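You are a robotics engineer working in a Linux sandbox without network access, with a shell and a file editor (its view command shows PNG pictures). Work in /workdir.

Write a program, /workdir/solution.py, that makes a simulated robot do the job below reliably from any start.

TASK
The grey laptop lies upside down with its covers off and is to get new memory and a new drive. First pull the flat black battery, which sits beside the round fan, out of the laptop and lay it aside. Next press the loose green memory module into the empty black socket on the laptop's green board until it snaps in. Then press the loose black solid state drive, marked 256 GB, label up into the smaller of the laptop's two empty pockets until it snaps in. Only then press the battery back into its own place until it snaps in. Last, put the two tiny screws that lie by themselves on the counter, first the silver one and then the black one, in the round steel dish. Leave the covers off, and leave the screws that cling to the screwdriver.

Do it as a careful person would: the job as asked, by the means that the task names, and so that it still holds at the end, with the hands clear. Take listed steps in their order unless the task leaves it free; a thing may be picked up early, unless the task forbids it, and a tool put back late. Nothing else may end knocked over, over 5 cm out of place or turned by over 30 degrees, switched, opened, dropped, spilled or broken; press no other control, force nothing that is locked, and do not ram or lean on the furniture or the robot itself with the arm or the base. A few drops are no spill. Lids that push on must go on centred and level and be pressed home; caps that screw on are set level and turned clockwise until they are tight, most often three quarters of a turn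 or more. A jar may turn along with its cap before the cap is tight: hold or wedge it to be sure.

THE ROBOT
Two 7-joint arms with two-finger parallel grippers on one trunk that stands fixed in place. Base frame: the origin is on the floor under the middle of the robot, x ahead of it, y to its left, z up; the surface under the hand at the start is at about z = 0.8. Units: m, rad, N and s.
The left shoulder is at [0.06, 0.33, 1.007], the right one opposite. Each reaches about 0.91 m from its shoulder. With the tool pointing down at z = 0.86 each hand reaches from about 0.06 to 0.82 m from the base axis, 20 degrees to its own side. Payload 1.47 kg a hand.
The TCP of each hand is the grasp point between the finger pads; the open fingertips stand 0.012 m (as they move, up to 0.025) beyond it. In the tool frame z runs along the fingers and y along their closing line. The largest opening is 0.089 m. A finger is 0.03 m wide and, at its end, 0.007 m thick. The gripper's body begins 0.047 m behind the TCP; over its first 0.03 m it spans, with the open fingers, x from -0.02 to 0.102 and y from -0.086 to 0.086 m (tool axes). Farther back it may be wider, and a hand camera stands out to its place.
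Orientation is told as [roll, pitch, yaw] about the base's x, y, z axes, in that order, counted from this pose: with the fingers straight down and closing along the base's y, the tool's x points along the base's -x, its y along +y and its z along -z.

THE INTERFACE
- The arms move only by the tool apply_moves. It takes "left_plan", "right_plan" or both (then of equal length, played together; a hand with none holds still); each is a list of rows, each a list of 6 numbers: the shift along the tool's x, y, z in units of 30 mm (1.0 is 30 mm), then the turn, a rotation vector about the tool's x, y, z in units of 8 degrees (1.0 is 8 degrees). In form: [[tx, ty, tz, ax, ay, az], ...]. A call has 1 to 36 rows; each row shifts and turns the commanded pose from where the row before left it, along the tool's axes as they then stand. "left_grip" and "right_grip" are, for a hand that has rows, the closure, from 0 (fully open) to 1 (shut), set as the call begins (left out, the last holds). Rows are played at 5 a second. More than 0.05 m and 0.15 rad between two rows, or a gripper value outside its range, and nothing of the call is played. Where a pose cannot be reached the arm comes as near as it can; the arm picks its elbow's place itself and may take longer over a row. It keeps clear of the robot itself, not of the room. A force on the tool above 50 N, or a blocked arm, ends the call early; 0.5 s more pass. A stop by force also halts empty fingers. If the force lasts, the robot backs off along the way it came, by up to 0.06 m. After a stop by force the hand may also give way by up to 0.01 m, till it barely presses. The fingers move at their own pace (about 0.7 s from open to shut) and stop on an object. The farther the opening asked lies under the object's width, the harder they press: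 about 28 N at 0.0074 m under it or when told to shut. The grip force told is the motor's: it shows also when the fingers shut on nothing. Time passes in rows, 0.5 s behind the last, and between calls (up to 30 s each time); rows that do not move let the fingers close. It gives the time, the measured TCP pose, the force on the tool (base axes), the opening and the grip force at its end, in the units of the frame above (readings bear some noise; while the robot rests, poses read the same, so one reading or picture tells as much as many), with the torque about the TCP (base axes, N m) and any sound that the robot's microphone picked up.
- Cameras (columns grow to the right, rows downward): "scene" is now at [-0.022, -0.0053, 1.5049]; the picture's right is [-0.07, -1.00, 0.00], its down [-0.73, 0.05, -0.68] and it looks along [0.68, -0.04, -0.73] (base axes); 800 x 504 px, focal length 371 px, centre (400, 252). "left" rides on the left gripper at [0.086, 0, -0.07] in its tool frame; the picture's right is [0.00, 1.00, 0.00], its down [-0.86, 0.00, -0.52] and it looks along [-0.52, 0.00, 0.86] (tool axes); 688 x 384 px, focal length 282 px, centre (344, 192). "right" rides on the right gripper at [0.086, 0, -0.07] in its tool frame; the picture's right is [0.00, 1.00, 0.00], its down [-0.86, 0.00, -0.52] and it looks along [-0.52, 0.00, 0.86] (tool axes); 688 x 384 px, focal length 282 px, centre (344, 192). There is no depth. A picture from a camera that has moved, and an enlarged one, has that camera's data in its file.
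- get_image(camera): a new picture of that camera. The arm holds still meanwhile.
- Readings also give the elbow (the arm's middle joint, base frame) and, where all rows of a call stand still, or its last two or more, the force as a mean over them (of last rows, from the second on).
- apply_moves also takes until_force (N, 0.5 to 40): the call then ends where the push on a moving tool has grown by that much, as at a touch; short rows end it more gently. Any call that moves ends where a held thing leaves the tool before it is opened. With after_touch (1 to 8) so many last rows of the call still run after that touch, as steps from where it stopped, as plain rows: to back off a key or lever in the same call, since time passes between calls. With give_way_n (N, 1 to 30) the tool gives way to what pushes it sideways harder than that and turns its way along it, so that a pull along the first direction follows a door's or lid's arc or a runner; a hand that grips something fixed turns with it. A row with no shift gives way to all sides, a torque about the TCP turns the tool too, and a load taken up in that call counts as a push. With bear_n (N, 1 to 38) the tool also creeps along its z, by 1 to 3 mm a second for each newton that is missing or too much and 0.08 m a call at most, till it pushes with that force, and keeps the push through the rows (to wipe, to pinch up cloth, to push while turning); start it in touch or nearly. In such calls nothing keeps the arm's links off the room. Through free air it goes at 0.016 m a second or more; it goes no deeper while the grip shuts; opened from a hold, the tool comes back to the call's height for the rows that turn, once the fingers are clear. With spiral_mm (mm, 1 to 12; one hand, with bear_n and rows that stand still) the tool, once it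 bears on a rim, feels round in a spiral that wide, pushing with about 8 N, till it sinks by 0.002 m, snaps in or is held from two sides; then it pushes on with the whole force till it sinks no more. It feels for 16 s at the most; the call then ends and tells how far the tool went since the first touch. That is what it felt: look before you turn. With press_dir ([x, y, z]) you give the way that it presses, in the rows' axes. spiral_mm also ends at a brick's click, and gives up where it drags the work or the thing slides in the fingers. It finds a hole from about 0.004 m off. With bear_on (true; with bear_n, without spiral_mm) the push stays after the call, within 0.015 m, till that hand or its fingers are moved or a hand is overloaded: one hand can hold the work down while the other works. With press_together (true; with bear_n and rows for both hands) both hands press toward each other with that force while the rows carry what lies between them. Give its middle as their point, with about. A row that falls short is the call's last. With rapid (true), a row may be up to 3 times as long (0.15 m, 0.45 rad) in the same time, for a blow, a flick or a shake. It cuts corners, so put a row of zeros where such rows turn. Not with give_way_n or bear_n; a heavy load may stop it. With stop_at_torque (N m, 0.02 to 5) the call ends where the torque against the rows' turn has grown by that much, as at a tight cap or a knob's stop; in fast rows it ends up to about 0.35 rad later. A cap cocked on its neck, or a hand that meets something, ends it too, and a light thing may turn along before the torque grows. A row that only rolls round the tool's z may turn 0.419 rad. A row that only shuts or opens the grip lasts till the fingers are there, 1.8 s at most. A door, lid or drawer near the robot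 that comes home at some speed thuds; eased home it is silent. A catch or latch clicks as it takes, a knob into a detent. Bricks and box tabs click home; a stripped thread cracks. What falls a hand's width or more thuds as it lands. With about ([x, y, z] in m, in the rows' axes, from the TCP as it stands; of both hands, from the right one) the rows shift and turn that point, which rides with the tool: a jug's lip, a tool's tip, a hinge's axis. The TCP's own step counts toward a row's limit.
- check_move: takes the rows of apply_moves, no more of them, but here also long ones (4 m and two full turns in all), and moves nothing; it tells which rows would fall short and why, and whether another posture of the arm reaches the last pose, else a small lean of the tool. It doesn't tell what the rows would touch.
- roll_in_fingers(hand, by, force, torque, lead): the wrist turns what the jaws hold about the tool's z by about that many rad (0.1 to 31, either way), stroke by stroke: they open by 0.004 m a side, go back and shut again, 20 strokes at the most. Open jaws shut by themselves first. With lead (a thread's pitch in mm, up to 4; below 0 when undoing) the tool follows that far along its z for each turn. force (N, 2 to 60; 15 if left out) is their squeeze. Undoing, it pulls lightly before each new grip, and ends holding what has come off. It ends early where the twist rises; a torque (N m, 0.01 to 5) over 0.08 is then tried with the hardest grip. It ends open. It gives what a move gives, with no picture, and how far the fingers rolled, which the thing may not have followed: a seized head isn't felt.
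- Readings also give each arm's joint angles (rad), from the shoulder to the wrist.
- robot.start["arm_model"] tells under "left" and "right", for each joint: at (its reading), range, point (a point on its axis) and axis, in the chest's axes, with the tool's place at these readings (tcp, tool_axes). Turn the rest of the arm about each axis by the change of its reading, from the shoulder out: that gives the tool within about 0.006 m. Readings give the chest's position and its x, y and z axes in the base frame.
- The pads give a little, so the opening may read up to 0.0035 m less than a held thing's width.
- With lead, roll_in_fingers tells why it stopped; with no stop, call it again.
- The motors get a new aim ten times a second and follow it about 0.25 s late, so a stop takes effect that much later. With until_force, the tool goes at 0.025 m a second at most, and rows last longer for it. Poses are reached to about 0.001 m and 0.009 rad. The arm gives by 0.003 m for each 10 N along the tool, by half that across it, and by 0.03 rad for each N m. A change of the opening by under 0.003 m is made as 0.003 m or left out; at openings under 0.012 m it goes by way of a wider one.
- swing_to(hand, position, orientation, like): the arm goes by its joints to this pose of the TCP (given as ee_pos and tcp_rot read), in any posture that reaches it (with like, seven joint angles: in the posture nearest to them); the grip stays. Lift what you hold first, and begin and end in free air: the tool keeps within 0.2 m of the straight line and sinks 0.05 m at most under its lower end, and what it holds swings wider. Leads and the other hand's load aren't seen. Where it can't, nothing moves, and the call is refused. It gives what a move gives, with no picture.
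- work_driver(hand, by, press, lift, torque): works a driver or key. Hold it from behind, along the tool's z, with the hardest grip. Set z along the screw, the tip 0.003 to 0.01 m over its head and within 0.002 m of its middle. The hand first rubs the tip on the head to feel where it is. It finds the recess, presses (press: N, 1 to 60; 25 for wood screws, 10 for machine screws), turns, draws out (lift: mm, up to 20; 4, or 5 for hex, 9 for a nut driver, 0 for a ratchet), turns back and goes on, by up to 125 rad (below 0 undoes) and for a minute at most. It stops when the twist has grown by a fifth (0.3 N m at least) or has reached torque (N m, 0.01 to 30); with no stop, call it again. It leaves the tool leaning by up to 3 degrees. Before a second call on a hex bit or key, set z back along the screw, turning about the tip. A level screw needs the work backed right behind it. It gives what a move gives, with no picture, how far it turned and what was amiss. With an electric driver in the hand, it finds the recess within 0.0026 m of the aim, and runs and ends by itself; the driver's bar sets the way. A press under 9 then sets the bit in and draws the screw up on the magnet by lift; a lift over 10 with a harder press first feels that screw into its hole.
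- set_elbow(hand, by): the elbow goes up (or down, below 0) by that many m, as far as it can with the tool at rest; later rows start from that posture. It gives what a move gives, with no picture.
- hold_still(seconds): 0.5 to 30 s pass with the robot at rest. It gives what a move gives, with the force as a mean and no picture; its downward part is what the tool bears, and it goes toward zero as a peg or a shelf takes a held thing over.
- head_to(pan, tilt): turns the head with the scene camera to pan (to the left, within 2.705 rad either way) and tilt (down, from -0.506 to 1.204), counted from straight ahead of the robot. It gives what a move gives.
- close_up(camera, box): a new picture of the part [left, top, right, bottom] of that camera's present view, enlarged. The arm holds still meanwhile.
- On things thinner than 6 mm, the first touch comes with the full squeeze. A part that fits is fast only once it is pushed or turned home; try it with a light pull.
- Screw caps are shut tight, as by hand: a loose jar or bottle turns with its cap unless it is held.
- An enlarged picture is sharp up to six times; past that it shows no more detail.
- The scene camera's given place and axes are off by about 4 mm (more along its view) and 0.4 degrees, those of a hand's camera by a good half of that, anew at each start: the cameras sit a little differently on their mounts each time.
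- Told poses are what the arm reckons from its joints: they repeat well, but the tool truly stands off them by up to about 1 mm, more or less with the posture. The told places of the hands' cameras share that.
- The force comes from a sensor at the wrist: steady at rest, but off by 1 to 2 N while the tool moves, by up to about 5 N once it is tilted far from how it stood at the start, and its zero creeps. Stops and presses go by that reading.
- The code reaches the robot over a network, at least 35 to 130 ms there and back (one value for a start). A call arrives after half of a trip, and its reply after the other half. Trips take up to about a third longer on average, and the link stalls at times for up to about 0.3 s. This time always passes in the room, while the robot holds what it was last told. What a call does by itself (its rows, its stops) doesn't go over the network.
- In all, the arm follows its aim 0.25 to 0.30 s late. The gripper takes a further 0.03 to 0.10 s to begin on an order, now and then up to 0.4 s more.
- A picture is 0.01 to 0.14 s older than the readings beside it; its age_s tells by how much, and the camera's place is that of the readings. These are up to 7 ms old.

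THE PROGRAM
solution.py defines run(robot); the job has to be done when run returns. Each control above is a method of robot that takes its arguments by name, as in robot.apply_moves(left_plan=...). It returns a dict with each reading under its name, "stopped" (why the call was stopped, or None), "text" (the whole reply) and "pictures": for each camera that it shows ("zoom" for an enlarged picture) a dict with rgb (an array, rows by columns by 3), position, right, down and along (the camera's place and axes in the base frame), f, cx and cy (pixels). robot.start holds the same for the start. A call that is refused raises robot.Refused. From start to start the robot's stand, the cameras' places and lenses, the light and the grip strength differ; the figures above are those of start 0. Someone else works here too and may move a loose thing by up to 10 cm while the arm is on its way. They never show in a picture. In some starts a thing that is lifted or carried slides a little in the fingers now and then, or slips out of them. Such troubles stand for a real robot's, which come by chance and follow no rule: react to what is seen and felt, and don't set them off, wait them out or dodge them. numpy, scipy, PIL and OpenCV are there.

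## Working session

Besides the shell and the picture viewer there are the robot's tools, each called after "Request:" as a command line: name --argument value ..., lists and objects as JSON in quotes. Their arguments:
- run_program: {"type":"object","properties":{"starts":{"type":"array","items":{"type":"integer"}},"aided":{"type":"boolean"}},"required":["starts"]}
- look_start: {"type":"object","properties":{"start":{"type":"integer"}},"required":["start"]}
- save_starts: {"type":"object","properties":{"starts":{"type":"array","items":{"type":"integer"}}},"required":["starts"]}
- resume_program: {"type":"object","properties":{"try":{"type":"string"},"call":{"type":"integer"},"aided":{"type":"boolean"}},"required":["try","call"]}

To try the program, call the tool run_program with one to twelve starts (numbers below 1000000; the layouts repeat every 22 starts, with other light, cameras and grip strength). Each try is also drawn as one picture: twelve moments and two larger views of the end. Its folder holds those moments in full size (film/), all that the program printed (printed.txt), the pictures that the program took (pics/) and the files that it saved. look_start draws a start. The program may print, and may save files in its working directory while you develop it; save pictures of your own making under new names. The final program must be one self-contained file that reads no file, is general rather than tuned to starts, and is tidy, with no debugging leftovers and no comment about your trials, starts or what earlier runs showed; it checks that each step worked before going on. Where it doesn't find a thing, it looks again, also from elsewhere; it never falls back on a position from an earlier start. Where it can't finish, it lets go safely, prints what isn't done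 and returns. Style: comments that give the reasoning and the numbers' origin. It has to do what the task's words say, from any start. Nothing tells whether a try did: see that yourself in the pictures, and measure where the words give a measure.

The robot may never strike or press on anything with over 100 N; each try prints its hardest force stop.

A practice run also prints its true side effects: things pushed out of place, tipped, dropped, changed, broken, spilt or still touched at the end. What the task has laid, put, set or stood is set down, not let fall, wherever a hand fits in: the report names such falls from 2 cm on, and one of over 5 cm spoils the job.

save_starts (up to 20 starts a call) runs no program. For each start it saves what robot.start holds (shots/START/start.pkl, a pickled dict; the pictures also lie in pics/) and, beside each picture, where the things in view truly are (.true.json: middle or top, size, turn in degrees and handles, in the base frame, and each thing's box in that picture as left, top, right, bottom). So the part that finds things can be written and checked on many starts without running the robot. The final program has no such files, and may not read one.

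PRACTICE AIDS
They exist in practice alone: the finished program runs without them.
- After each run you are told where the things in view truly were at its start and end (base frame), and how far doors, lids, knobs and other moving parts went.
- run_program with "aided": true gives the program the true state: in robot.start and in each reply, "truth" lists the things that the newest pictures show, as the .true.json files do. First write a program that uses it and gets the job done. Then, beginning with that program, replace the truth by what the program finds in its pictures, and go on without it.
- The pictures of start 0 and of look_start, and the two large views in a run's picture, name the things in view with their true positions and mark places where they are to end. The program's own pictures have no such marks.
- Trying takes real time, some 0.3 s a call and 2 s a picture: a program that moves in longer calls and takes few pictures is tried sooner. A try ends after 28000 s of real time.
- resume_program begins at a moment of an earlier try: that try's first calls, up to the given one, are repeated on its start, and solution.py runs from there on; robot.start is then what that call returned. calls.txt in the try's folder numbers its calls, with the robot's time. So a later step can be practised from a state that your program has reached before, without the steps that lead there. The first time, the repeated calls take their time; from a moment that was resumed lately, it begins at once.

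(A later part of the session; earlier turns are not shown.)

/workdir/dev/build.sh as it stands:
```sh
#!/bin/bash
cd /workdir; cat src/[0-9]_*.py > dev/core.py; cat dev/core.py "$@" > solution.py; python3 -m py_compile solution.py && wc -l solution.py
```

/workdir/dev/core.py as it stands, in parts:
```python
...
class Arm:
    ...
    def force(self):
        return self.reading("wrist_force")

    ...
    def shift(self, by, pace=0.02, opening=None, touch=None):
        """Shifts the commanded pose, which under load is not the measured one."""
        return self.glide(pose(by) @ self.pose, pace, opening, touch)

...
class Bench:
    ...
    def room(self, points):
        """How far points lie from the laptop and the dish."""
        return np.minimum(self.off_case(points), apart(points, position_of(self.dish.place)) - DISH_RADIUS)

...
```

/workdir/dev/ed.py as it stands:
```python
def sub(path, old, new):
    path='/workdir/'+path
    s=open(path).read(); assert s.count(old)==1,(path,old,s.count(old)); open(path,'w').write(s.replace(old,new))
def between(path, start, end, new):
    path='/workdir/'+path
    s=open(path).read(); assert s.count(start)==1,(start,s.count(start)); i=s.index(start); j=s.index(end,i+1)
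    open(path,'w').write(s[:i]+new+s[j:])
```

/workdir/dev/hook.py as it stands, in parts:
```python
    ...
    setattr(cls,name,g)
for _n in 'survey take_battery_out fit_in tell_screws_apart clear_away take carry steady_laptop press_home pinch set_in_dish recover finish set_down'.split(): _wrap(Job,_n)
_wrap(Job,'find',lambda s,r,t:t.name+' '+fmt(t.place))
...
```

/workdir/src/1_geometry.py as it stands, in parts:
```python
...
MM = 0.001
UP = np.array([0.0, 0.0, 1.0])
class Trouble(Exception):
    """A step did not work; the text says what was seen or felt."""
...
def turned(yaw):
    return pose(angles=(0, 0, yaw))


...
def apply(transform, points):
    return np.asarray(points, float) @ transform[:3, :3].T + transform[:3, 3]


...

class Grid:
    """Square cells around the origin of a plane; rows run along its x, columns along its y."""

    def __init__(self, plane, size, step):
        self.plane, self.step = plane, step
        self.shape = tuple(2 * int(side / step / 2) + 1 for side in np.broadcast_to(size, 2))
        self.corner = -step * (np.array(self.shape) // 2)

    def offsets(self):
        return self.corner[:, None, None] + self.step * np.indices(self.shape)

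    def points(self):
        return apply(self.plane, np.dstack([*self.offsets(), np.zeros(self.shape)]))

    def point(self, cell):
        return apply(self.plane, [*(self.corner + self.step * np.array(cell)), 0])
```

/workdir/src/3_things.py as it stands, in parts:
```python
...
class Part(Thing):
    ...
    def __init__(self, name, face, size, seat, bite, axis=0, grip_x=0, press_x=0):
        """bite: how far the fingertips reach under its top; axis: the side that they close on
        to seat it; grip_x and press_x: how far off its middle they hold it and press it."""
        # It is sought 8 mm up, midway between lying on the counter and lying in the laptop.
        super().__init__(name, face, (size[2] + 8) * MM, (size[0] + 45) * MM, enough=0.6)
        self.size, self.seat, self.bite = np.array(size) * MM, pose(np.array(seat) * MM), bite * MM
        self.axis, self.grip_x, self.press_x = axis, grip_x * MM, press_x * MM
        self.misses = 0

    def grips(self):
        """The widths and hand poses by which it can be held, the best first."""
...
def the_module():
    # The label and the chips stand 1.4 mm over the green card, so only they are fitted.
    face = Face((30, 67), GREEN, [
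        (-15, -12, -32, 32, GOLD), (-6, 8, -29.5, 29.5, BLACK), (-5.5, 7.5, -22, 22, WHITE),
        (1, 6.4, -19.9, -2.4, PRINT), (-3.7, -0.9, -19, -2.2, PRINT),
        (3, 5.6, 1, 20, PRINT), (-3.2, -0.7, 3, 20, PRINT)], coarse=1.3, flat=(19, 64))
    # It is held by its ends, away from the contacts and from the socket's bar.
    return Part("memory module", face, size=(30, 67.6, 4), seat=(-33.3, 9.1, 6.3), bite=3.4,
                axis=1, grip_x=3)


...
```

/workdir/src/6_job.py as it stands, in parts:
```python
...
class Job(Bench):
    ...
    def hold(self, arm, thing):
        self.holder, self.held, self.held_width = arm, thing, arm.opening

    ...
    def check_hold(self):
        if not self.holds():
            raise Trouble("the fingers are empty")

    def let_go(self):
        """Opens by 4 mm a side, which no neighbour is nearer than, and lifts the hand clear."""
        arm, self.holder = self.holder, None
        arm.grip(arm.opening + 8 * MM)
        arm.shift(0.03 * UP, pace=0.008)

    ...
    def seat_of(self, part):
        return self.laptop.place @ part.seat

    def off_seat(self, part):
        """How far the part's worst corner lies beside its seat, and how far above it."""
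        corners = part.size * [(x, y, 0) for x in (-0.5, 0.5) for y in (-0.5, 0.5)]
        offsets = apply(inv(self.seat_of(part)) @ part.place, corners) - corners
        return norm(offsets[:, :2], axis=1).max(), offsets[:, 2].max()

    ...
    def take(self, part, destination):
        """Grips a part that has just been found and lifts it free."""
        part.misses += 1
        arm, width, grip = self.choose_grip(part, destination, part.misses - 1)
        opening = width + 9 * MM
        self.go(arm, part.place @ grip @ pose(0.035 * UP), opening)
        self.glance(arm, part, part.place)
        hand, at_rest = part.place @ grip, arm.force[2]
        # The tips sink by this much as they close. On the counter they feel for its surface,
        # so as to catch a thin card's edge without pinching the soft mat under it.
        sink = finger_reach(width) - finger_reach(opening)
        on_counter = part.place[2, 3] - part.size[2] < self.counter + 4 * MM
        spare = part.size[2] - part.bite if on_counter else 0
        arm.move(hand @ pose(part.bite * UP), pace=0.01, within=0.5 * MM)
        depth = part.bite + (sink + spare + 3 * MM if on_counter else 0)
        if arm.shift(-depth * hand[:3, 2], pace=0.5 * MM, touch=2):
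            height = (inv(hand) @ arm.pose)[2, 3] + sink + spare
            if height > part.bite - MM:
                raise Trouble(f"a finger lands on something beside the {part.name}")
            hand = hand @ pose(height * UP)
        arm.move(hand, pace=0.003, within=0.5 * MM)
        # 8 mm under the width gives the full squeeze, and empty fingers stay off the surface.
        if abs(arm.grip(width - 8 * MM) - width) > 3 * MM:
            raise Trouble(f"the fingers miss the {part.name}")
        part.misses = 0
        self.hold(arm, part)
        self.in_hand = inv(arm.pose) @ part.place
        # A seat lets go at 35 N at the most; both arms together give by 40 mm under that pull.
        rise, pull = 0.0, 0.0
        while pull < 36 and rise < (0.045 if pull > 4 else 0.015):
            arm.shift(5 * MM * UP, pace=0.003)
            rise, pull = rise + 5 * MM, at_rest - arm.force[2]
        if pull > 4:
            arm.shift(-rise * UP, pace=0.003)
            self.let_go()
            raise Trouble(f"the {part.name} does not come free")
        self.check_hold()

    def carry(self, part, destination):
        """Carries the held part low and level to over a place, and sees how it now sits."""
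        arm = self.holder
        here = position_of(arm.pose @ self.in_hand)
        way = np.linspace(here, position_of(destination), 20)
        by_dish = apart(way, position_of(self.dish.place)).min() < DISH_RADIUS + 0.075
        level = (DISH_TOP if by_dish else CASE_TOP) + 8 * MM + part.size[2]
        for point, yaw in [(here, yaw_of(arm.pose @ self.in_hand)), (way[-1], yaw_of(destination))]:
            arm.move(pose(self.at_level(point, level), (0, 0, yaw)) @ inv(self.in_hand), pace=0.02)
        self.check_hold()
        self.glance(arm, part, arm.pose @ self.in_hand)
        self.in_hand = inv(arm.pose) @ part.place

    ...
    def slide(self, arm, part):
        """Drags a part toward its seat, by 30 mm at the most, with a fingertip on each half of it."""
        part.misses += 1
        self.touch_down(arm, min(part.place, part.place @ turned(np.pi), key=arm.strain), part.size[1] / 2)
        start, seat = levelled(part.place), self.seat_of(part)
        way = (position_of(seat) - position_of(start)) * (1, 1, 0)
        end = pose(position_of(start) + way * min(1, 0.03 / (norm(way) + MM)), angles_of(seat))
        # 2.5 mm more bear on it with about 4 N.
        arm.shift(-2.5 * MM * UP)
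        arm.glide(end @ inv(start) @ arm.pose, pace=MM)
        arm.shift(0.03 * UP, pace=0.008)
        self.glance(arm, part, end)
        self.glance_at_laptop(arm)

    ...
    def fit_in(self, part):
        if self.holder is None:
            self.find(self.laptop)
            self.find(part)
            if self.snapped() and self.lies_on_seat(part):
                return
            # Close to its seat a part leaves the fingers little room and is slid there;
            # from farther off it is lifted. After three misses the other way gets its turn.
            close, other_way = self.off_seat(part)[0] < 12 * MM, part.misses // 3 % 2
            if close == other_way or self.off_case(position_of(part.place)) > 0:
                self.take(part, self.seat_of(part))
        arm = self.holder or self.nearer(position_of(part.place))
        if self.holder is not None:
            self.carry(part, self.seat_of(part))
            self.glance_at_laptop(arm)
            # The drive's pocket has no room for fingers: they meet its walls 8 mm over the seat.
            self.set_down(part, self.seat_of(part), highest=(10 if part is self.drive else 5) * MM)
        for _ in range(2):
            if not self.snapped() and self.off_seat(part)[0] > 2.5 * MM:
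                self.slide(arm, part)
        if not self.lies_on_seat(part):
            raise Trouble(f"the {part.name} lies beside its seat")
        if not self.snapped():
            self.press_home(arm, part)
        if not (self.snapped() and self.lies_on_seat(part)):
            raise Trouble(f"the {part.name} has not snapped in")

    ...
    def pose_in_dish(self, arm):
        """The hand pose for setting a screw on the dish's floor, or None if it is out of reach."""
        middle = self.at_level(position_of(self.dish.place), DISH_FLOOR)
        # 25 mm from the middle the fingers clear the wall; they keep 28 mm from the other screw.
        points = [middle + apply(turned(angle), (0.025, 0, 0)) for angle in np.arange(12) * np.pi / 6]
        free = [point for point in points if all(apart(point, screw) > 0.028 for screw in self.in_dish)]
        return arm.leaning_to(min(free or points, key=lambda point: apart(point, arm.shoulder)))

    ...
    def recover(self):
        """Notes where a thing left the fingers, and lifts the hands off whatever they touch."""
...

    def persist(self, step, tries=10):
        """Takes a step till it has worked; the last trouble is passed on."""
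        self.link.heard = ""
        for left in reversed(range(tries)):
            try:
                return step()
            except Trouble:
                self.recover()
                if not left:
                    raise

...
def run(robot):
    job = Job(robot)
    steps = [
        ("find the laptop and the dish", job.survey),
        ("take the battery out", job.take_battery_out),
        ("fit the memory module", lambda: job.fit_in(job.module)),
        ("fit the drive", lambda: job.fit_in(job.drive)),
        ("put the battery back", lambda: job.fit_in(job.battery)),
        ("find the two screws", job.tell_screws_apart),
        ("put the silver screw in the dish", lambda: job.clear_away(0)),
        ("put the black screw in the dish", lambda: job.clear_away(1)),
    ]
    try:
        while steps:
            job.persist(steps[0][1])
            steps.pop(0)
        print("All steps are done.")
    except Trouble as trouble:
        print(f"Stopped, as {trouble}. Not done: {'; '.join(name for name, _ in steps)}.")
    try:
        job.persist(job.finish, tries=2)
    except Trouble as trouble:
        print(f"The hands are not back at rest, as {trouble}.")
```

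View /tmp/m.png

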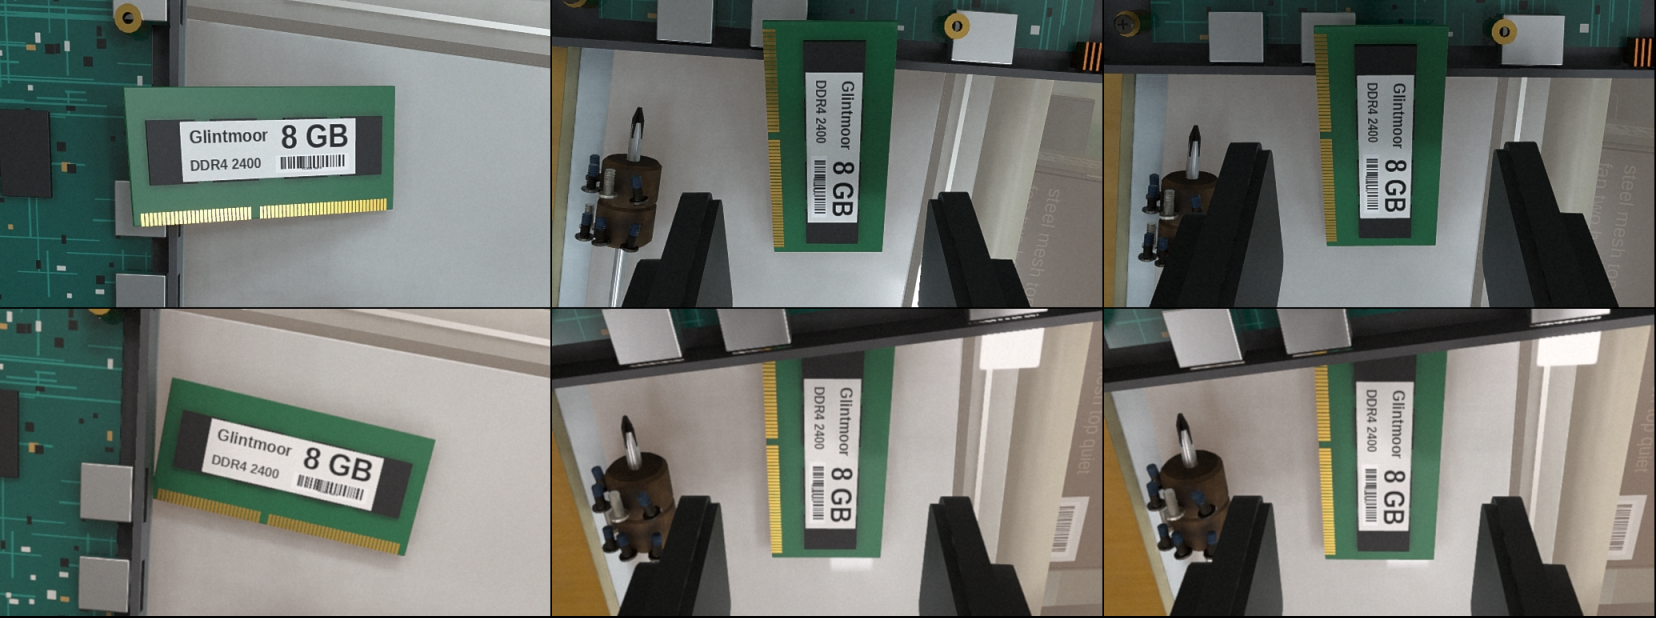

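```bash
cd /workdir && python3 - <<'EOF'
import sys;sys.path.insert(0,'dev')
from ed import *
J='src/6_job.py'
sub('src/3_things.py','bite=3.4,','bite=5,')
sub('src/3_things.py','''        self.misses = 0

    def grips''','''        self.corners = self.size * [(x, y, 0) for x in (-0.5, 0.5) for y in (-0.5, 0.5)]
        self.misses = 0

    def grips''')
sub(J,'''        corners = part.size * [(x, y, 0) for x in (-0.5, 0.5) for y in (-0.5, 0.5)]
        offsets = apply(inv(self.seat_of(part)) @ part.place, corners) - corners
''','''        offsets = apply(inv(self.seat_of(part)) @ part.place, part.corners) - part.corners
''')
sub(J,'spare = part.size[2] - part.bite if on_counter else 0','spare = max(part.size[2] - part.bite, 0.6 * MM) if on_counter else 0')
between(J,'''        part.misses = 0
        self.hold(arm, part)''','    def carry(','''        self.hold(arm, part)
        self.in_hand = inv(arm.pose) @ part.place
        # The edges of the laptop and the dish overhang, so a part there is first drawn clear.
        outline = apply(part.place, part.corners)
        if on_counter and self.room(outline).min() < 3 * MM:
            away = max(circle(0.015), key=lambda way: self.room(outline + way).min())
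            arm.shift(away + MM * UP, pace=0.003)
        self.pull_up(arm, at_rest)
        part.misses = 0

    def pull_up(self, arm, at_rest):
        """Lifts the held part by 15 mm. A seat lets go at 35 N at the most, and under that pull
        this arm and the one on the laptop give by 40 mm between them."""
        rise, pull = 0.0, 0.0
        while pull < 36 and rise < (0.045 if self.steadier and pull > 4 else 0.015):
            arm.shift(5 * MM * UP, pace=0.003)
            rise, pull = rise + 5 * MM, at_rest - arm.force[2]
        if pull > 4:
            arm.shift(-rise * UP, pace=0.003)
            self.let_go()
            raise Trouble(f"the {self.held.name} does not come free")
        self.check_hold()

''')
sub('src/1_geometry.py','''class Grid:''','''def circle(radius):
    """Twelve points around the origin."""
    return [apply(turned(hour * np.pi / 6), (radius, 0, 0)) for hour in range(12)]


class Grid:''')
sub(J,"points = [middle + apply(turned(angle), (0.025, 0, 0)) for angle in np.arange(12) * np.pi / 6]","points = [middle + offset for offset in circle(0.025)]")
sub(J,'''half of it."""
        part.misses += 1
''','''half of it."""
''')
sub(J,'''        """
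        part.misses += 1
        self.touch_down''','''        """
        self.touch_down''')
sub(J,'''                self.take(part, self.seat_of(part))
''','''                self.take(part, self.seat_of(part))
            else:
                part.misses += 1
''')
between(J,'    def persist(','        if self.holder is not None:\n            self.holder.shift','''    def persist(self, step, tries=14):
        """Takes a step till it has worked; the last trouble is passed on."""
        self.link.heard = ""
        for number in range(tries):
            try:
                if number:
                    self.recover()
                return step()
            except Trouble:
                if number == tries - 1:
                    raise

    def finish(self):
        """Sets down whatever is still held, right under the hand, and takes the hands away."""
        self.recover()
''')
sub(J,'tries=2)','tries=3)')
sub('dev/hook.py',"finish set_down'","finish set_down slide centre_on'")
EOF
dev/build.sh dev/hook.py
```

```text
1389 solution.py
```

Request:
run_program --starts '[135,136,137,138,139,140,141,142,143,144,145,146]'

```text
start 135: the program crashed; ended at 521 s after 388 calls; force stops 0; side effects: none; picture: runs/023_start135/film.png
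truly, at the start (base frame, m): laptop middle [0.454, 0.027, 0.816], turned -85.0 degrees; steel parts dish middle [0.69, -0.07, 0.822], turned -90.0 degrees; solid state drive middle [0.49, 0.34, 0.803], turned -90.0 degrees; laptop lid middle [0.453, 0.027, 0.805], turned to -0.0 degrees (shut 0.0, open 135.0); cooling fan middle [0.513, -0.102, 0.818], turned to -0.0 degrees (shut 0.0, open 360.0); eight gigabyte memory module middle [0.442, -0.252, 0.804], turned -99.0 degrees; laptop battery middle [0.505, -0.011, 0.818], turned -85.0 degrees; cross-head screwdriver middle [0.371, -0.277, 0.81], turned -91.0 degrees; swivel cap middle [0.369, -0.397, 0.81], turned to 0.0 degrees (shut 0.0, open 360.0)
truly, at the end (base frame, m): laptop middle [0.455, 0.027, 0.816], turned -84.0 degrees; laptop screw middle [0.431, 0.228, 0.803], turned -55.0 degrees; steel parts dish middle [0.69, -0.07, 0.822], turned -90.0 degrees; left side screw middle [0.393, 0.186, 0.822], turned -37.0 degrees; solid state drive middle [0.369, 0.104, 0.817], turned -85.0 degrees; laptop lid middle [0.454, 0.027, 0.805], turned to -0.0 degrees (shut 0.0, open 135.0); drive case box middle [0.507, 0.193, 0.625], turned -89.0 degrees; hub box middle [0.516, 0.328, 0.627], turned -95.0 degrees; laptop battery middle [0.506, -0.011, 0.818], turned -85.0 degrees; swivel cap middle [0.369, -0.397, 0.81], turned to 0.0 degrees (shut 0.0, open 360.0); eight gigabyte memory module middle [0.383, -0.04, 0.819], turned -85.0 degrees; anti-slip mat middle [0.507, -0.489, 0.801], its own corners [[0.367, 0.073, 0.801], [0.349, -1.047, 0.801], [0.647, -1.051, 0.801], [0.665, 0.068, 0.801]], 100% lying open; adapter box middle [0.683, 0.174, 0.655], turned -89.0 degrees; cross-head screwdriver middle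 [0.371, -0.277, 0.81], turned -91.0 degrees; adapter box middle [0.689, 0.298, 0.655], turned -88.0 degrees; cooling fan middle [0.514, -0.102, 0.818], turned to 0.0 degrees (shut 0.0, open 360.0)
truly, parts that move: laptop lid turns from 0 (shut) to 135 (open) degrees: -0 at the start, -0 to -0 on the way, -0 at the end; cooling fan turns from 0 (shut) to 360 (open) degrees: -0 at the start, -0 to -0 on the way, 0 at the end; swivel cap turns from 0 (shut) to 360 (open) degrees: 0 at the start, 0 to 0 on the way, 0 at the end; disc tray slides from 0 (shut) to 115 (open) mm: 0 at the start, 0 to 0 on the way, 0 at the end; kitchen scale tare button slides from 0 (shut) to 2 (open) mm: -0 at the start, -0 to -0 on the way, -0 at the end; middle right sliding door slides from 0 (shut) to 500 (open) mm: 0 at the start, 0 to 0 on the way, 0 at the end
Traceback (most recent call last):
  File "solution.py", line 1320, in run
    job.persist(steps[0][1])
    ~~~~~~~~~~~^^^^^^^^^^^^^
  File "solution.py", line 1291, in persist
    return step()
  File "solution.py", line 1315, in <lambda>
    ("put the silver screw in the dish", lambda: job.clear_away(0)),
                                                 ~~~~~~~~~~~~~~^^^
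  File "solution.py", line 1360, in g
    try: r=f(self,*a,**k)
           ~^^^^^^^^^^^^^
  File "solution.py", line 1260, in clear_away
    self.pinch(screw)
    ~~~~~~~~~~^^^^^^^
  File "solution.py", line 1360, in g
    try: r=f(self,*a,**k)
           ~^^^^^^^^^^^^^
  File "solution.py", line 1196, in pinch
    self.centre_on(arm, screw)
    ~~~~~~~~~~~~~~^^^^^^^^^^^^
  File "solution.py", line 1360, in g
    try: r=f(self,*a,**k)
           ~^^^^^^^^^^^^^
TypeError: Job.centre_on() takes 2 positional arguments but 3 were given

start 136: the program crashed; ended at 488 s after 380 calls; force stops 1, the hardest at 50 N; side effects: none; picture: runs/023_start136/film.png
truly, at the start (base frame, m): laptop middle [0.504, 0.027, 0.816], turned -85.0 degrees; steel parts dish middle [0.74, -0.07, 0.822], turned -90.0 degrees; cross-head screwdriver middle [0.421, -0.277, 0.81], turned -91.0 degrees; eight gigabyte memory module middle [0.492, -0.252, 0.804], turned -99.0 degrees; cooling fan middle [0.563, -0.102, 0.818], turned to -0.0 degrees (shut 0.0, open 360.0); swivel cap middle [0.419, -0.397, 0.81], turned to 0.0 degrees (shut 0.0, open 360.0); laptop lid middle [0.503, 0.027, 0.805], turned to -0.0 degrees (shut 0.0, open 135.0); laptop battery middle [0.555, -0.011, 0.818], turned -85.0 degrees; solid state drive middle [0.54, 0.34, 0.803], turned -90.0 degrees
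truly, at the end (base frame, m): laptop middle [0.504, 0.028, 0.816], turned -85.0 degrees; laptop screw middle [0.481, 0.228, 0.803], turned -55.0 degrees; steel parts dish middle [0.74, -0.07, 0.822], turned -90.0 degrees; left side screw middle [0.443, 0.187, 0.822], turned -37.0 degrees; solid state drive middle [0.419, 0.105, 0.817], turned -85.0 degrees; laptop lid middle [0.503, 0.028, 0.805], turned to -0.0 degrees (shut 0.0, open 135.0); laptop battery middle [0.556, -0.011, 0.818], turned -85.0 degrees; swivel cap middle [0.419, -0.397, 0.81], turned to 0.0 degrees (shut 0.0, open 360.0); eight gigabyte memory module middle [0.432, -0.039, 0.819], turned -85.0 degrees; adapter box middle [0.733, 0.174, 0.655], turned -89.0 degrees; adapter box middle [0.739, 0.298, 0.655], turned -87.0 degrees; cross-head screwdriver middle [0.421, -0.277, 0.81], turned -91.0 degrees; anti-slip mat middle [0.557, -0.489, 0.801], its own corners [[0.417, 0.073, 0.801], [0.399, -1.047, 0.801], [0.697, -1.051, 0.801], [0.715, 0.069, 0.801]], 100% lying open; cooling fan middle [0.563, -0.101, 0.818], turned to 0.0 degrees (shut 0.0, open 360.0); adapter box middle [0.748, 0.055, 0.655], turned -92.0 degrees; adapter box middle [0.749, 0.418, 0.655], turned -93.0 degrees
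truly, parts that move: cooling fan turns from 0 (shut) to 360 (open) degrees: -0 at the start, -0 to -0 on the way, 0 at the end; swivel cap turns from 0 (shut) to 360 (open) degrees: 0 at the start, 0 to 0 on the way, 0 at the end; laptop lid turns from 0 (shut) to 135 (open) degrees: -0 at the start, -0 to -0 on the way, -0 at the end; disc tray slides from 0 (shut) to 115 (open) mm: 0 at the start, 0 to 0 on the way, 0 at the end; middle right sliding door slides from 0 (shut) to 500 (open) mm: 0 at the start, 0 to 0 on the way, 0 at the end
Traceback (most recent call last):
  File "solution.py", line 1320, in run
    job.persist(steps[0][1])
    ~~~~~~~~~~~^^^^^^^^^^^^^
  File "solution.py", line 1291, in persist
    return step()
  File "solution.py", line 1315, in <lambda>
    ("put the silver screw in the dish", lambda: job.clear_away(0)),
                                                 ~~~~~~~~~~~~~~^^^
  File "solution.py", line 1360, in g
    try: r=f(self,*a,**k)
           ~^^^^^^^^^^^^^
  File "solution.py", line 1260, in clear_away
    self.pinch(screw)
    ~~~~~~~~~~^^^^^^^
  File "solution.py", line 1360, in g
    try: r=f(self,*a,**k)
           ~^^^^^^^^^^^^^
  File "solution.py", line 1196, in pinch
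    self.centre_on(arm, screw)
    ~~~~~~~~~~~~~~^^^^^^^^^^^^
  File "solution.py", line 1360, in g
    try: r=f(self,*a,**k)
           ~^^^^^^^^^^^^^
TypeError: Job.centre_on() takes 2 positional arguments but 3 were given

start 137: the program crashed; ended at 464 s after 347 calls; force stops 0; side effects: none; picture: runs/023_start137/film.png
truly, at the start (base frame, m): laptop middle [0.504, -0.023, 0.816], turned -85.0 degrees; steel parts dish middle [0.74, -0.12, 0.822], turned -90.0 degrees; laptop lid middle [0.503, -0.023, 0.805], turned to -0.0 degrees (shut 0.0, open 135.0); cross-head screwdriver middle [0.421, -0.327, 0.81], turned -91.0 degrees; laptop battery middle [0.555, -0.061, 0.818], turned -85.0 degrees; solid state drive middle [0.54, 0.29, 0.803], turned -90.0 degrees; eight gigabyte memory module middle [0.492, -0.302, 0.804], turned -99.0 degrees; cooling fan middle [0.563, -0.152, 0.818], turned to -0.0 degrees (shut 0.0, open 360.0); swivel cap middle [0.419, -0.447, 0.81], turned to 0.0 degrees (shut 0.0, open 360.0)
truly, at the end (base frame, m): laptop middle [0.504, -0.023, 0.816], turned -85.0 degrees; laptop screw middle [0.481, 0.178, 0.803], turned -55.0 degrees; steel parts dish middle [0.74, -0.12, 0.822], turned -90.0 degrees; left side screw middle [0.443, 0.136, 0.822], turned -38.0 degrees; solid state drive middle [0.419, 0.054, 0.816], turned -85.0 degrees; laptop lid middle [0.503, -0.023, 0.805], turned to -0.0 degrees (shut 0.0, open 135.0); swivel cap middle [0.419, -0.447, 0.81], turned to 0.0 degrees (shut 0.0, open 360.0); laptop battery middle [0.556, -0.062, 0.818], turned -85.0 degrees; eight gigabyte memory module middle [0.432, -0.09, 0.819], turned -85.0 degrees; cross-head screwdriver middle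 [0.421, -0.327, 0.81], turned -91.0 degrees; adapter box middle [0.733, 0.124, 0.655], turned -89.0 degrees; adapter box middle [0.739, 0.248, 0.655], turned -88.0 degrees; anti-slip mat middle [0.557, -0.539, 0.801], its own corners [[0.417, 0.023, 0.801], [0.399, -1.097, 0.801], [0.697, -1.101, 0.801], [0.715, 0.018, 0.801]], 100% lying open; cooling fan middle [0.563, -0.152, 0.818], turned to 0.0 degrees (shut 0.0, open 360.0); adapter box middle [0.748, 0.005, 0.655], turned -92.0 degrees; adapter box middle [0.749, 0.368, 0.655], turned -93.0 degrees
truly, parts that move: laptop lid turns from 0 (shut) to 135 (open) degrees: -0 at the start, -0 to -0 on the way, -0 at the end; cooling fan turns from 0 (shut) to 360 (open) degrees: -0 at the start, -0 to -0 on the way, 0 at the end; swivel cap turns from 0 (shut) to 360 (open) degrees: 0 at the start, 0 to 0 on the way, 0 at the end; disc tray slides from 0 (shut) to 115 (open) mm: 0 at the start, 0 to 0 on the way, 0 at the end; middle right sliding door slides from 0 (shut) to 500 (open) mm: 0 at the start, 0 to 0 on the way, 0 at the end; middle left sliding door slides from 0 (shut) to 500 (open) mm: 0 at the start, 0 to 0 on the way, 0 at the end
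Traceback (most recent call last):
  File "solution.py", line 1320, in run
    job.persist(steps[0][1])
    ~~~~~~~~~~~^^^^^^^^^^^^^
  File "solution.py", line 1291, in persist
    return step()
  File "solution.py", line 1315, in <lambda>
    ("put the silver screw in the dish", lambda: job.clear_away(0)),
                                                 ~~~~~~~~~~~~~~^^^
  File "solution.py", line 1360, in g
    try: r=f(self,*a,**k)
           ~^^^^^^^^^^^^^
  File "solution.py", line 1260, in clear_away
    self.pinch(screw)
    ~~~~~~~~~~^^^^^^^
  File "solution.py", line 1360, in g
    try: r=f(self,*a,**k)
           ~^^^^^^^^^^^^^
  File "solution.py", line 1196, in pinch
    self.centre_on(arm, screw)
    ~~~~~~~~~~~~~~^^^^^^^^^^^^
  File "solution.py", line 1360, in g
    try: r=f(self,*a,**k)
           ~^^^^^^^^^^^^^
TypeError: Job.centre_on() takes 2 positional arguments but 3 were given

start 138: the program crashed; ended at 486 s after 374 calls; force stops 1, the hardest at 50 N; side effects: none; picture: runs/023_start138/film.png
truly, at the start (base frame, m): laptop middle [0.454, 0.027, 0.816], turned -85.0 degrees; steel parts dish middle [0.69, -0.07, 0.822], turned -90.0 degrees; cross-head screwdriver middle [0.371, -0.277, 0.81], turned -91.0 degrees; eight gigabyte memory module middle [0.442, -0.252, 0.804], turned -99.0 degrees; cooling fan middle [0.513, -0.102, 0.818], turned to -0.0 degrees (shut 0.0, open 360.0); swivel cap middle [0.369, -0.397, 0.81], turned to 0.0 degrees (shut 0.0, open 360.0); laptop battery middle [0.505, -0.011, 0.818], turned -85.0 degrees; laptop lid middle [0.453, 0.027, 0.805], turned to -0.0 degrees (shut 0.0, open 135.0); solid state drive middle [0.49, 0.34, 0.803], turned -90.0 degrees
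truly, at the end (base frame, m): laptop middle [0.455, 0.028, 0.817], turned -84.0 degrees; laptop screw middle [0.431, 0.228, 0.803], turned -55.0 degrees; steel parts dish middle [0.69, -0.07, 0.822], turned -90.0 degrees; left side screw middle [0.393, 0.186, 0.822], turned -37.0 degrees; solid state drive middle [0.369, 0.104, 0.817], turned -85.0 degrees; laptop lid middle [0.454, 0.027, 0.805], turned to -0.0 degrees (shut 0.0, open 135.0); hub box middle [0.516, 0.328, 0.627], turned -95.0 degrees; laptop battery middle [0.507, -0.011, 0.818], turned -85.0 degrees; swivel cap middle [0.369, -0.397, 0.81], turned to 0.0 degrees (shut 0.0, open 360.0); eight gigabyte memory module middle [0.383, -0.04, 0.819], turned -84.0 degrees; anti-slip mat middle [0.507, -0.489, 0.801], its own corners [[0.367, 0.073, 0.801], [0.349, -1.047, 0.801], [0.647, -1.051, 0.801], [0.665, 0.069, 0.801]], 100% lying open; adapter box middle [0.683, 0.174, 0.655], turned -89.0 degrees; cross-head screwdriver middle [0.371, -0.277, 0.81], turned -91.0 degrees; adapter box middle [0.689, 0.298, 0.655], turned -87.0 degrees; cooling fan middle [0.515, -0.101, 0.818], turned to 0.0 degrees (shut 0.0, open 360.0); adapter box middle [0.698, 0.055, 0.655], turned -92.0 degrees
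truly, parts that move: cooling fan turns from 0 (shut) to 360 (open) degrees: -0 at the start, -0 to -0 on the way, 0 at the end; swivel cap turns from 0 (shut) to 360 (open) degrees: 0 at the start, 0 to 0 on the way, 0 at the end; laptop lid turns from 0 (shut) to 135 (open) degrees: -0 at the start, -0 to -0 on the way, -0 at the end; disc tray slides from 0 (shut) to 115 (open) mm: 0 at the start, 0 to 0 on the way, 0 at the end; kitchen scale tare button slides from 0 (shut) to 2 (open) mm: -0 at the start, -0 to -0 on the way, -0 at the end; middle right sliding door slides from 0 (shut) to 500 (open) mm: 0 at the start, 0 to 0 on the way, 0 at the end
Traceback (most recent call last):
  File "solution.py", line 1320, in run
    job.persist(steps[0][1])
    ~~~~~~~~~~~^^^^^^^^^^^^^
  File "solution.py", line 1291, in persist
    return step()
  File "solution.py", line 1315, in <lambda>
    ("put the silver screw in the dish", lambda: job.clear_away(0)),
                                                 ~~~~~~~~~~~~~~^^^
  File "solution.py", line 1360, in g
    try: r=f(self,*a,**k)
           ~^^^^^^^^^^^^^
  File "solution.py", line 1260, in clear_away
    self.pinch(screw)
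    ~~~~~~~~~~^^^^^^^
  File "solution.py", line 1360, in g
    try: r=f(self,*a,**k)
           ~^^^^^^^^^^^^^
  File "solution.py", line 1196, in pinch
    self.centre_on(arm, screw)
    ~~~~~~~~~~~~~~^^^^^^^^^^^^
  File "solution.py", line 1360, in g
    try: r=f(self,*a,**k)
           ~^^^^^^^^^^^^^
TypeError: Job.centre_on() takes 2 positional arguments but 3 were given

start 139: the program crashed; ended at 604 s after 419 calls; force stops 1, the hardest at 51 N; side effects: none; picture: runs/023_start139/film.png
truly, at the start (base frame, m): laptop middle [0.504, 0.027, 0.816], turned -85.0 degrees; steel parts dish middle [0.74, -0.07, 0.822], turned -90.0 degrees; solid state drive middle [0.54, 0.34, 0.803], turned -90.0 degrees; laptop lid middle [0.503, 0.027, 0.805], turned to -0.0 degrees (shut 0.0, open 135.0); cross-head screwdriver middle [0.421, -0.277, 0.81], turned -91.0 degrees; eight gigabyte memory module middle [0.492, -0.252, 0.804], turned -99.0 degrees; cooling fan middle [0.563, -0.102, 0.818], turned to -0.0 degrees (shut 0.0, open 360.0); laptop battery middle [0.555, -0.011, 0.818], turned -85.0 degrees; swivel cap middle [0.419, -0.397, 0.81], turned to 0.0 degrees (shut 0.0, open 360.0)
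truly, at the end (base frame, m): laptop middle [0.505, 0.027, 0.816], turned -85.0 degrees; laptop screw middle [0.481, 0.228, 0.803], turned -55.0 degrees; steel parts dish middle [0.74, -0.07, 0.822], turned -90.0 degrees; left side screw middle [0.445, 0.186, 0.822], turned -38.0 degrees; solid state drive middle [0.42, 0.105, 0.817], turned -86.0 degrees; laptop lid middle [0.504, 0.027, 0.805], turned to -0.0 degrees (shut 0.0, open 135.0); laptop battery middle [0.556, -0.012, 0.818], turned -86.0 degrees; swivel cap middle [0.419, -0.397, 0.81], turned to 0.0 degrees (shut 0.0, open 360.0); eight gigabyte memory module middle [0.432, -0.04, 0.819], turned -85.0 degrees; adapter box middle [0.733, 0.174, 0.655], turned -89.0 degrees; adapter box middle [0.739, 0.298, 0.655], turned -88.0 degrees; cross-head screwdriver middle [0.422, -0.277, 0.81], turned -91.0 degrees; anti-slip mat middle [0.557, -0.489, 0.801], its own corners [[0.417, 0.073, 0.801], [0.399, -1.046, 0.801], [0.697, -1.051, 0.801], [0.715, 0.068, 0.801]], 100% lying open; cooling fan middle [0.563, -0.103, 0.818], turned to 0.1 degrees (shut 0.0, open 360.0); adapter box middle [0.748, 0.055, 0.655], turned -92.0 degrees; adapter box middle [0.749, 0.418, 0.655], turned -93.0 degrees
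truly, parts that move: laptop lid turns from 0 (shut) to 135 (open) degrees: -0 at the start, -0 to -0 on the way, -0 at the end; cooling fan turns from 0 (shut) to 360 (open) degrees: -0 at the start, -0 to 0.1 on the way, 0.1 at the end; swivel cap turns from 0 (shut) to 360 (open) degrees: 0 at the start, 0 to 0 on the way, 0 at the end; disc tray slides from 0 (shut) to 115 (open) mm: 0 at the start, 0 to 0 on the way, 0 at the end; middle right sliding door slides from 0 (shut) to 500 (open) mm: 0 at the start, 0 to 0 on the way, 0 at the end; middle left sliding door slides from 0 (shut) to 500 (open) mm: 0 at the start, 0 to 0 on the way, 0 at the end
Traceback (most recent call last):
  File "solution.py", line 1320, in run
    job.persist(steps[0][1])
    ~~~~~~~~~~~^^^^^^^^^^^^^
  File "solution.py", line 1291, in persist
    return step()
  File "solution.py", line 1315, in <lambda>
    ("put the silver screw in the dish", lambda: job.clear_away(0)),
                                                 ~~~~~~~~~~~~~~^^^
  File "solution.py", line 1360, in g
    try: r=f(self,*a,**k)
           ~^^^^^^^^^^^^^
  File "solution.py", line 1260, in clear_away
    self.pinch(screw)
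    ~~~~~~~~~~^^^^^^^
  File "solution.py", line 1360, in g
    try: r=f(self,*a,**k)
           ~^^^^^^^^^^^^^
  File "solution.py", line 1196, in pinch
    self.centre_on(arm, screw)
    ~~~~~~~~~~~~~~^^^^^^^^^^^^
  File "solution.py", line 1360, in g
    try: r=f(self,*a,**k)
           ~^^^^^^^^^^^^^
TypeError: Job.centre_on() takes 2 positional arguments but 3 were given

start 140: the program crashed; ended at 486 s after 370 calls; force stops 0; side effects: none; picture: runs/023_start140/film.png
truly, at the start (base frame, m): laptop middle [0.504, -0.023, 0.816], turned -85.0 degrees; steel parts dish middle [0.74, -0.12, 0.822], turned -90.0 degrees; cooling fan middle [0.563, -0.152, 0.818], turned to -0.0 degrees (shut 0.0, open 360.0); eight gigabyte memory module middle [0.492, -0.302, 0.804], turned -99.0 degrees; solid state drive middle [0.54, 0.29, 0.803], turned -90.0 degrees; cross-head screwdriver middle [0.421, -0.327, 0.81], turned -91.0 degrees; laptop battery middle [0.555, -0.061, 0.818], turned -85.0 degrees; laptop lid middle [0.503, -0.023, 0.805], turned to -0.0 degrees (shut 0.0, open 135.0); swivel cap middle [0.419, -0.447, 0.81], turned to 0.0 degrees (shut 0.0, open 360.0)
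truly, at the end (base frame, m): laptop middle [0.506, -0.023, 0.816], turned -84.0 degrees; laptop screw middle [0.481, 0.178, 0.803], turned -55.0 degrees; steel parts dish middle [0.74, -0.12, 0.822], turned -90.0 degrees; left side screw middle [0.444, 0.136, 0.822], turned -37.0 degrees; solid state drive middle [0.42, 0.054, 0.817], turned -83.0 degrees; laptop lid middle [0.505, -0.023, 0.805], turned to -0.0 degrees (shut 0.0, open 135.0); hub box middle [0.566, 0.278, 0.627], turned -95.0 degrees; swivel cap middle [0.419, -0.447, 0.81], turned to 0.0 degrees (shut 0.0, open 360.0); laptop battery middle [0.558, -0.061, 0.818], turned -84.0 degrees; eight gigabyte memory module middle [0.434, -0.09, 0.819], turned -84.0 degrees; cross-head screwdriver middle [0.421, -0.327, 0.81], turned -91.0 degrees; adapter box middle [0.733, 0.124, 0.655], turned -89.0 degrees; adapter box middle [0.739, 0.248, 0.655], turned -88.0 degrees; anti-slip mat middle [0.557, -0.539, 0.801], its own corners [[0.417, 0.023, 0.801], [0.399, -1.097, 0.801], [0.697, -1.101, 0.801], [0.715, 0.018, 0.801]], 100% lying open; cooling fan middle [0.566, -0.151, 0.818], turned to -0.0 degrees (shut 0.0, open 360.0); adapter box middle [0.748, 0.005, 0.655], turned -92.0 degrees
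truly, parts that move: cooling fan turns from 0 (shut) to 360 (open) degrees: -0 at the start, -0 to -0 on the way, -0 at the end; laptop lid turns from 0 (shut) to 135 (open) degrees: -0 at the start, -0 to -0 on the way, -0 at the end; swivel cap turns from 0 (shut) to 360 (open) degrees: 0 at the start, 0 to 0 on the way, 0 at the end; kitchen scale tare button slides from 0 (shut) to 2 (open) mm: -0 at the start, -0 to -0 on the way, -0 at the end; disc tray slides from 0 (shut) to 115 (open) mm: 0 at the start, 0 to 0 on the way, 0 at the end; middle right sliding door slides from 0 (shut) to 500 (open) mm: 0 at the start, 0 to 0 on the way, 0 at the end; middle left sliding door slides from 0 (shut) to 500 (open) mm: 0 at the start, 0 to 0 on the way, 0 at the end
Traceback (most recent call last):
  File "solution.py", line 1320, in run
    job.persist(steps[0][1])
    ~~~~~~~~~~~^^^^^^^^^^^^^
  File "solution.py", line 1291, in persist
    return step()
  File "solution.py", line 1315, in <lambda>
    ("put the silver screw in the dish", lambda: job.clear_away(0)),
                                                 ~~~~~~~~~~~~~~^^^
  File "solution.py", line 1360, in g
    try: r=f(self,*a,**k)
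           ~^^^^^^^^^^^^^
  File "solution.py", line 1260, in clear_away
    self.pinch(screw)
    ~~~~~~~~~~^^^^^^^
  File "solution.py", line 1360, in g
    try: r=f(self,*a,**k)
           ~^^^^^^^^^^^^^
  File "solution.py", line 1196, in pinch
    self.centre_on(arm, screw)
    ~~~~~~~~~~~~~~^^^^^^^^^^^^
  File "solution.py", line 1360, in g
    try: r=f(self,*a,**k)
           ~^^^^^^^^^^^^^
TypeError: Job.centre_on() takes 2 positional arguments but 3 were given

start 141: the program crashed; ended at 499 s after 374 calls; force stops 1, the hardest at 50 N; side effects: none; picture: runs/023_start141/film.png
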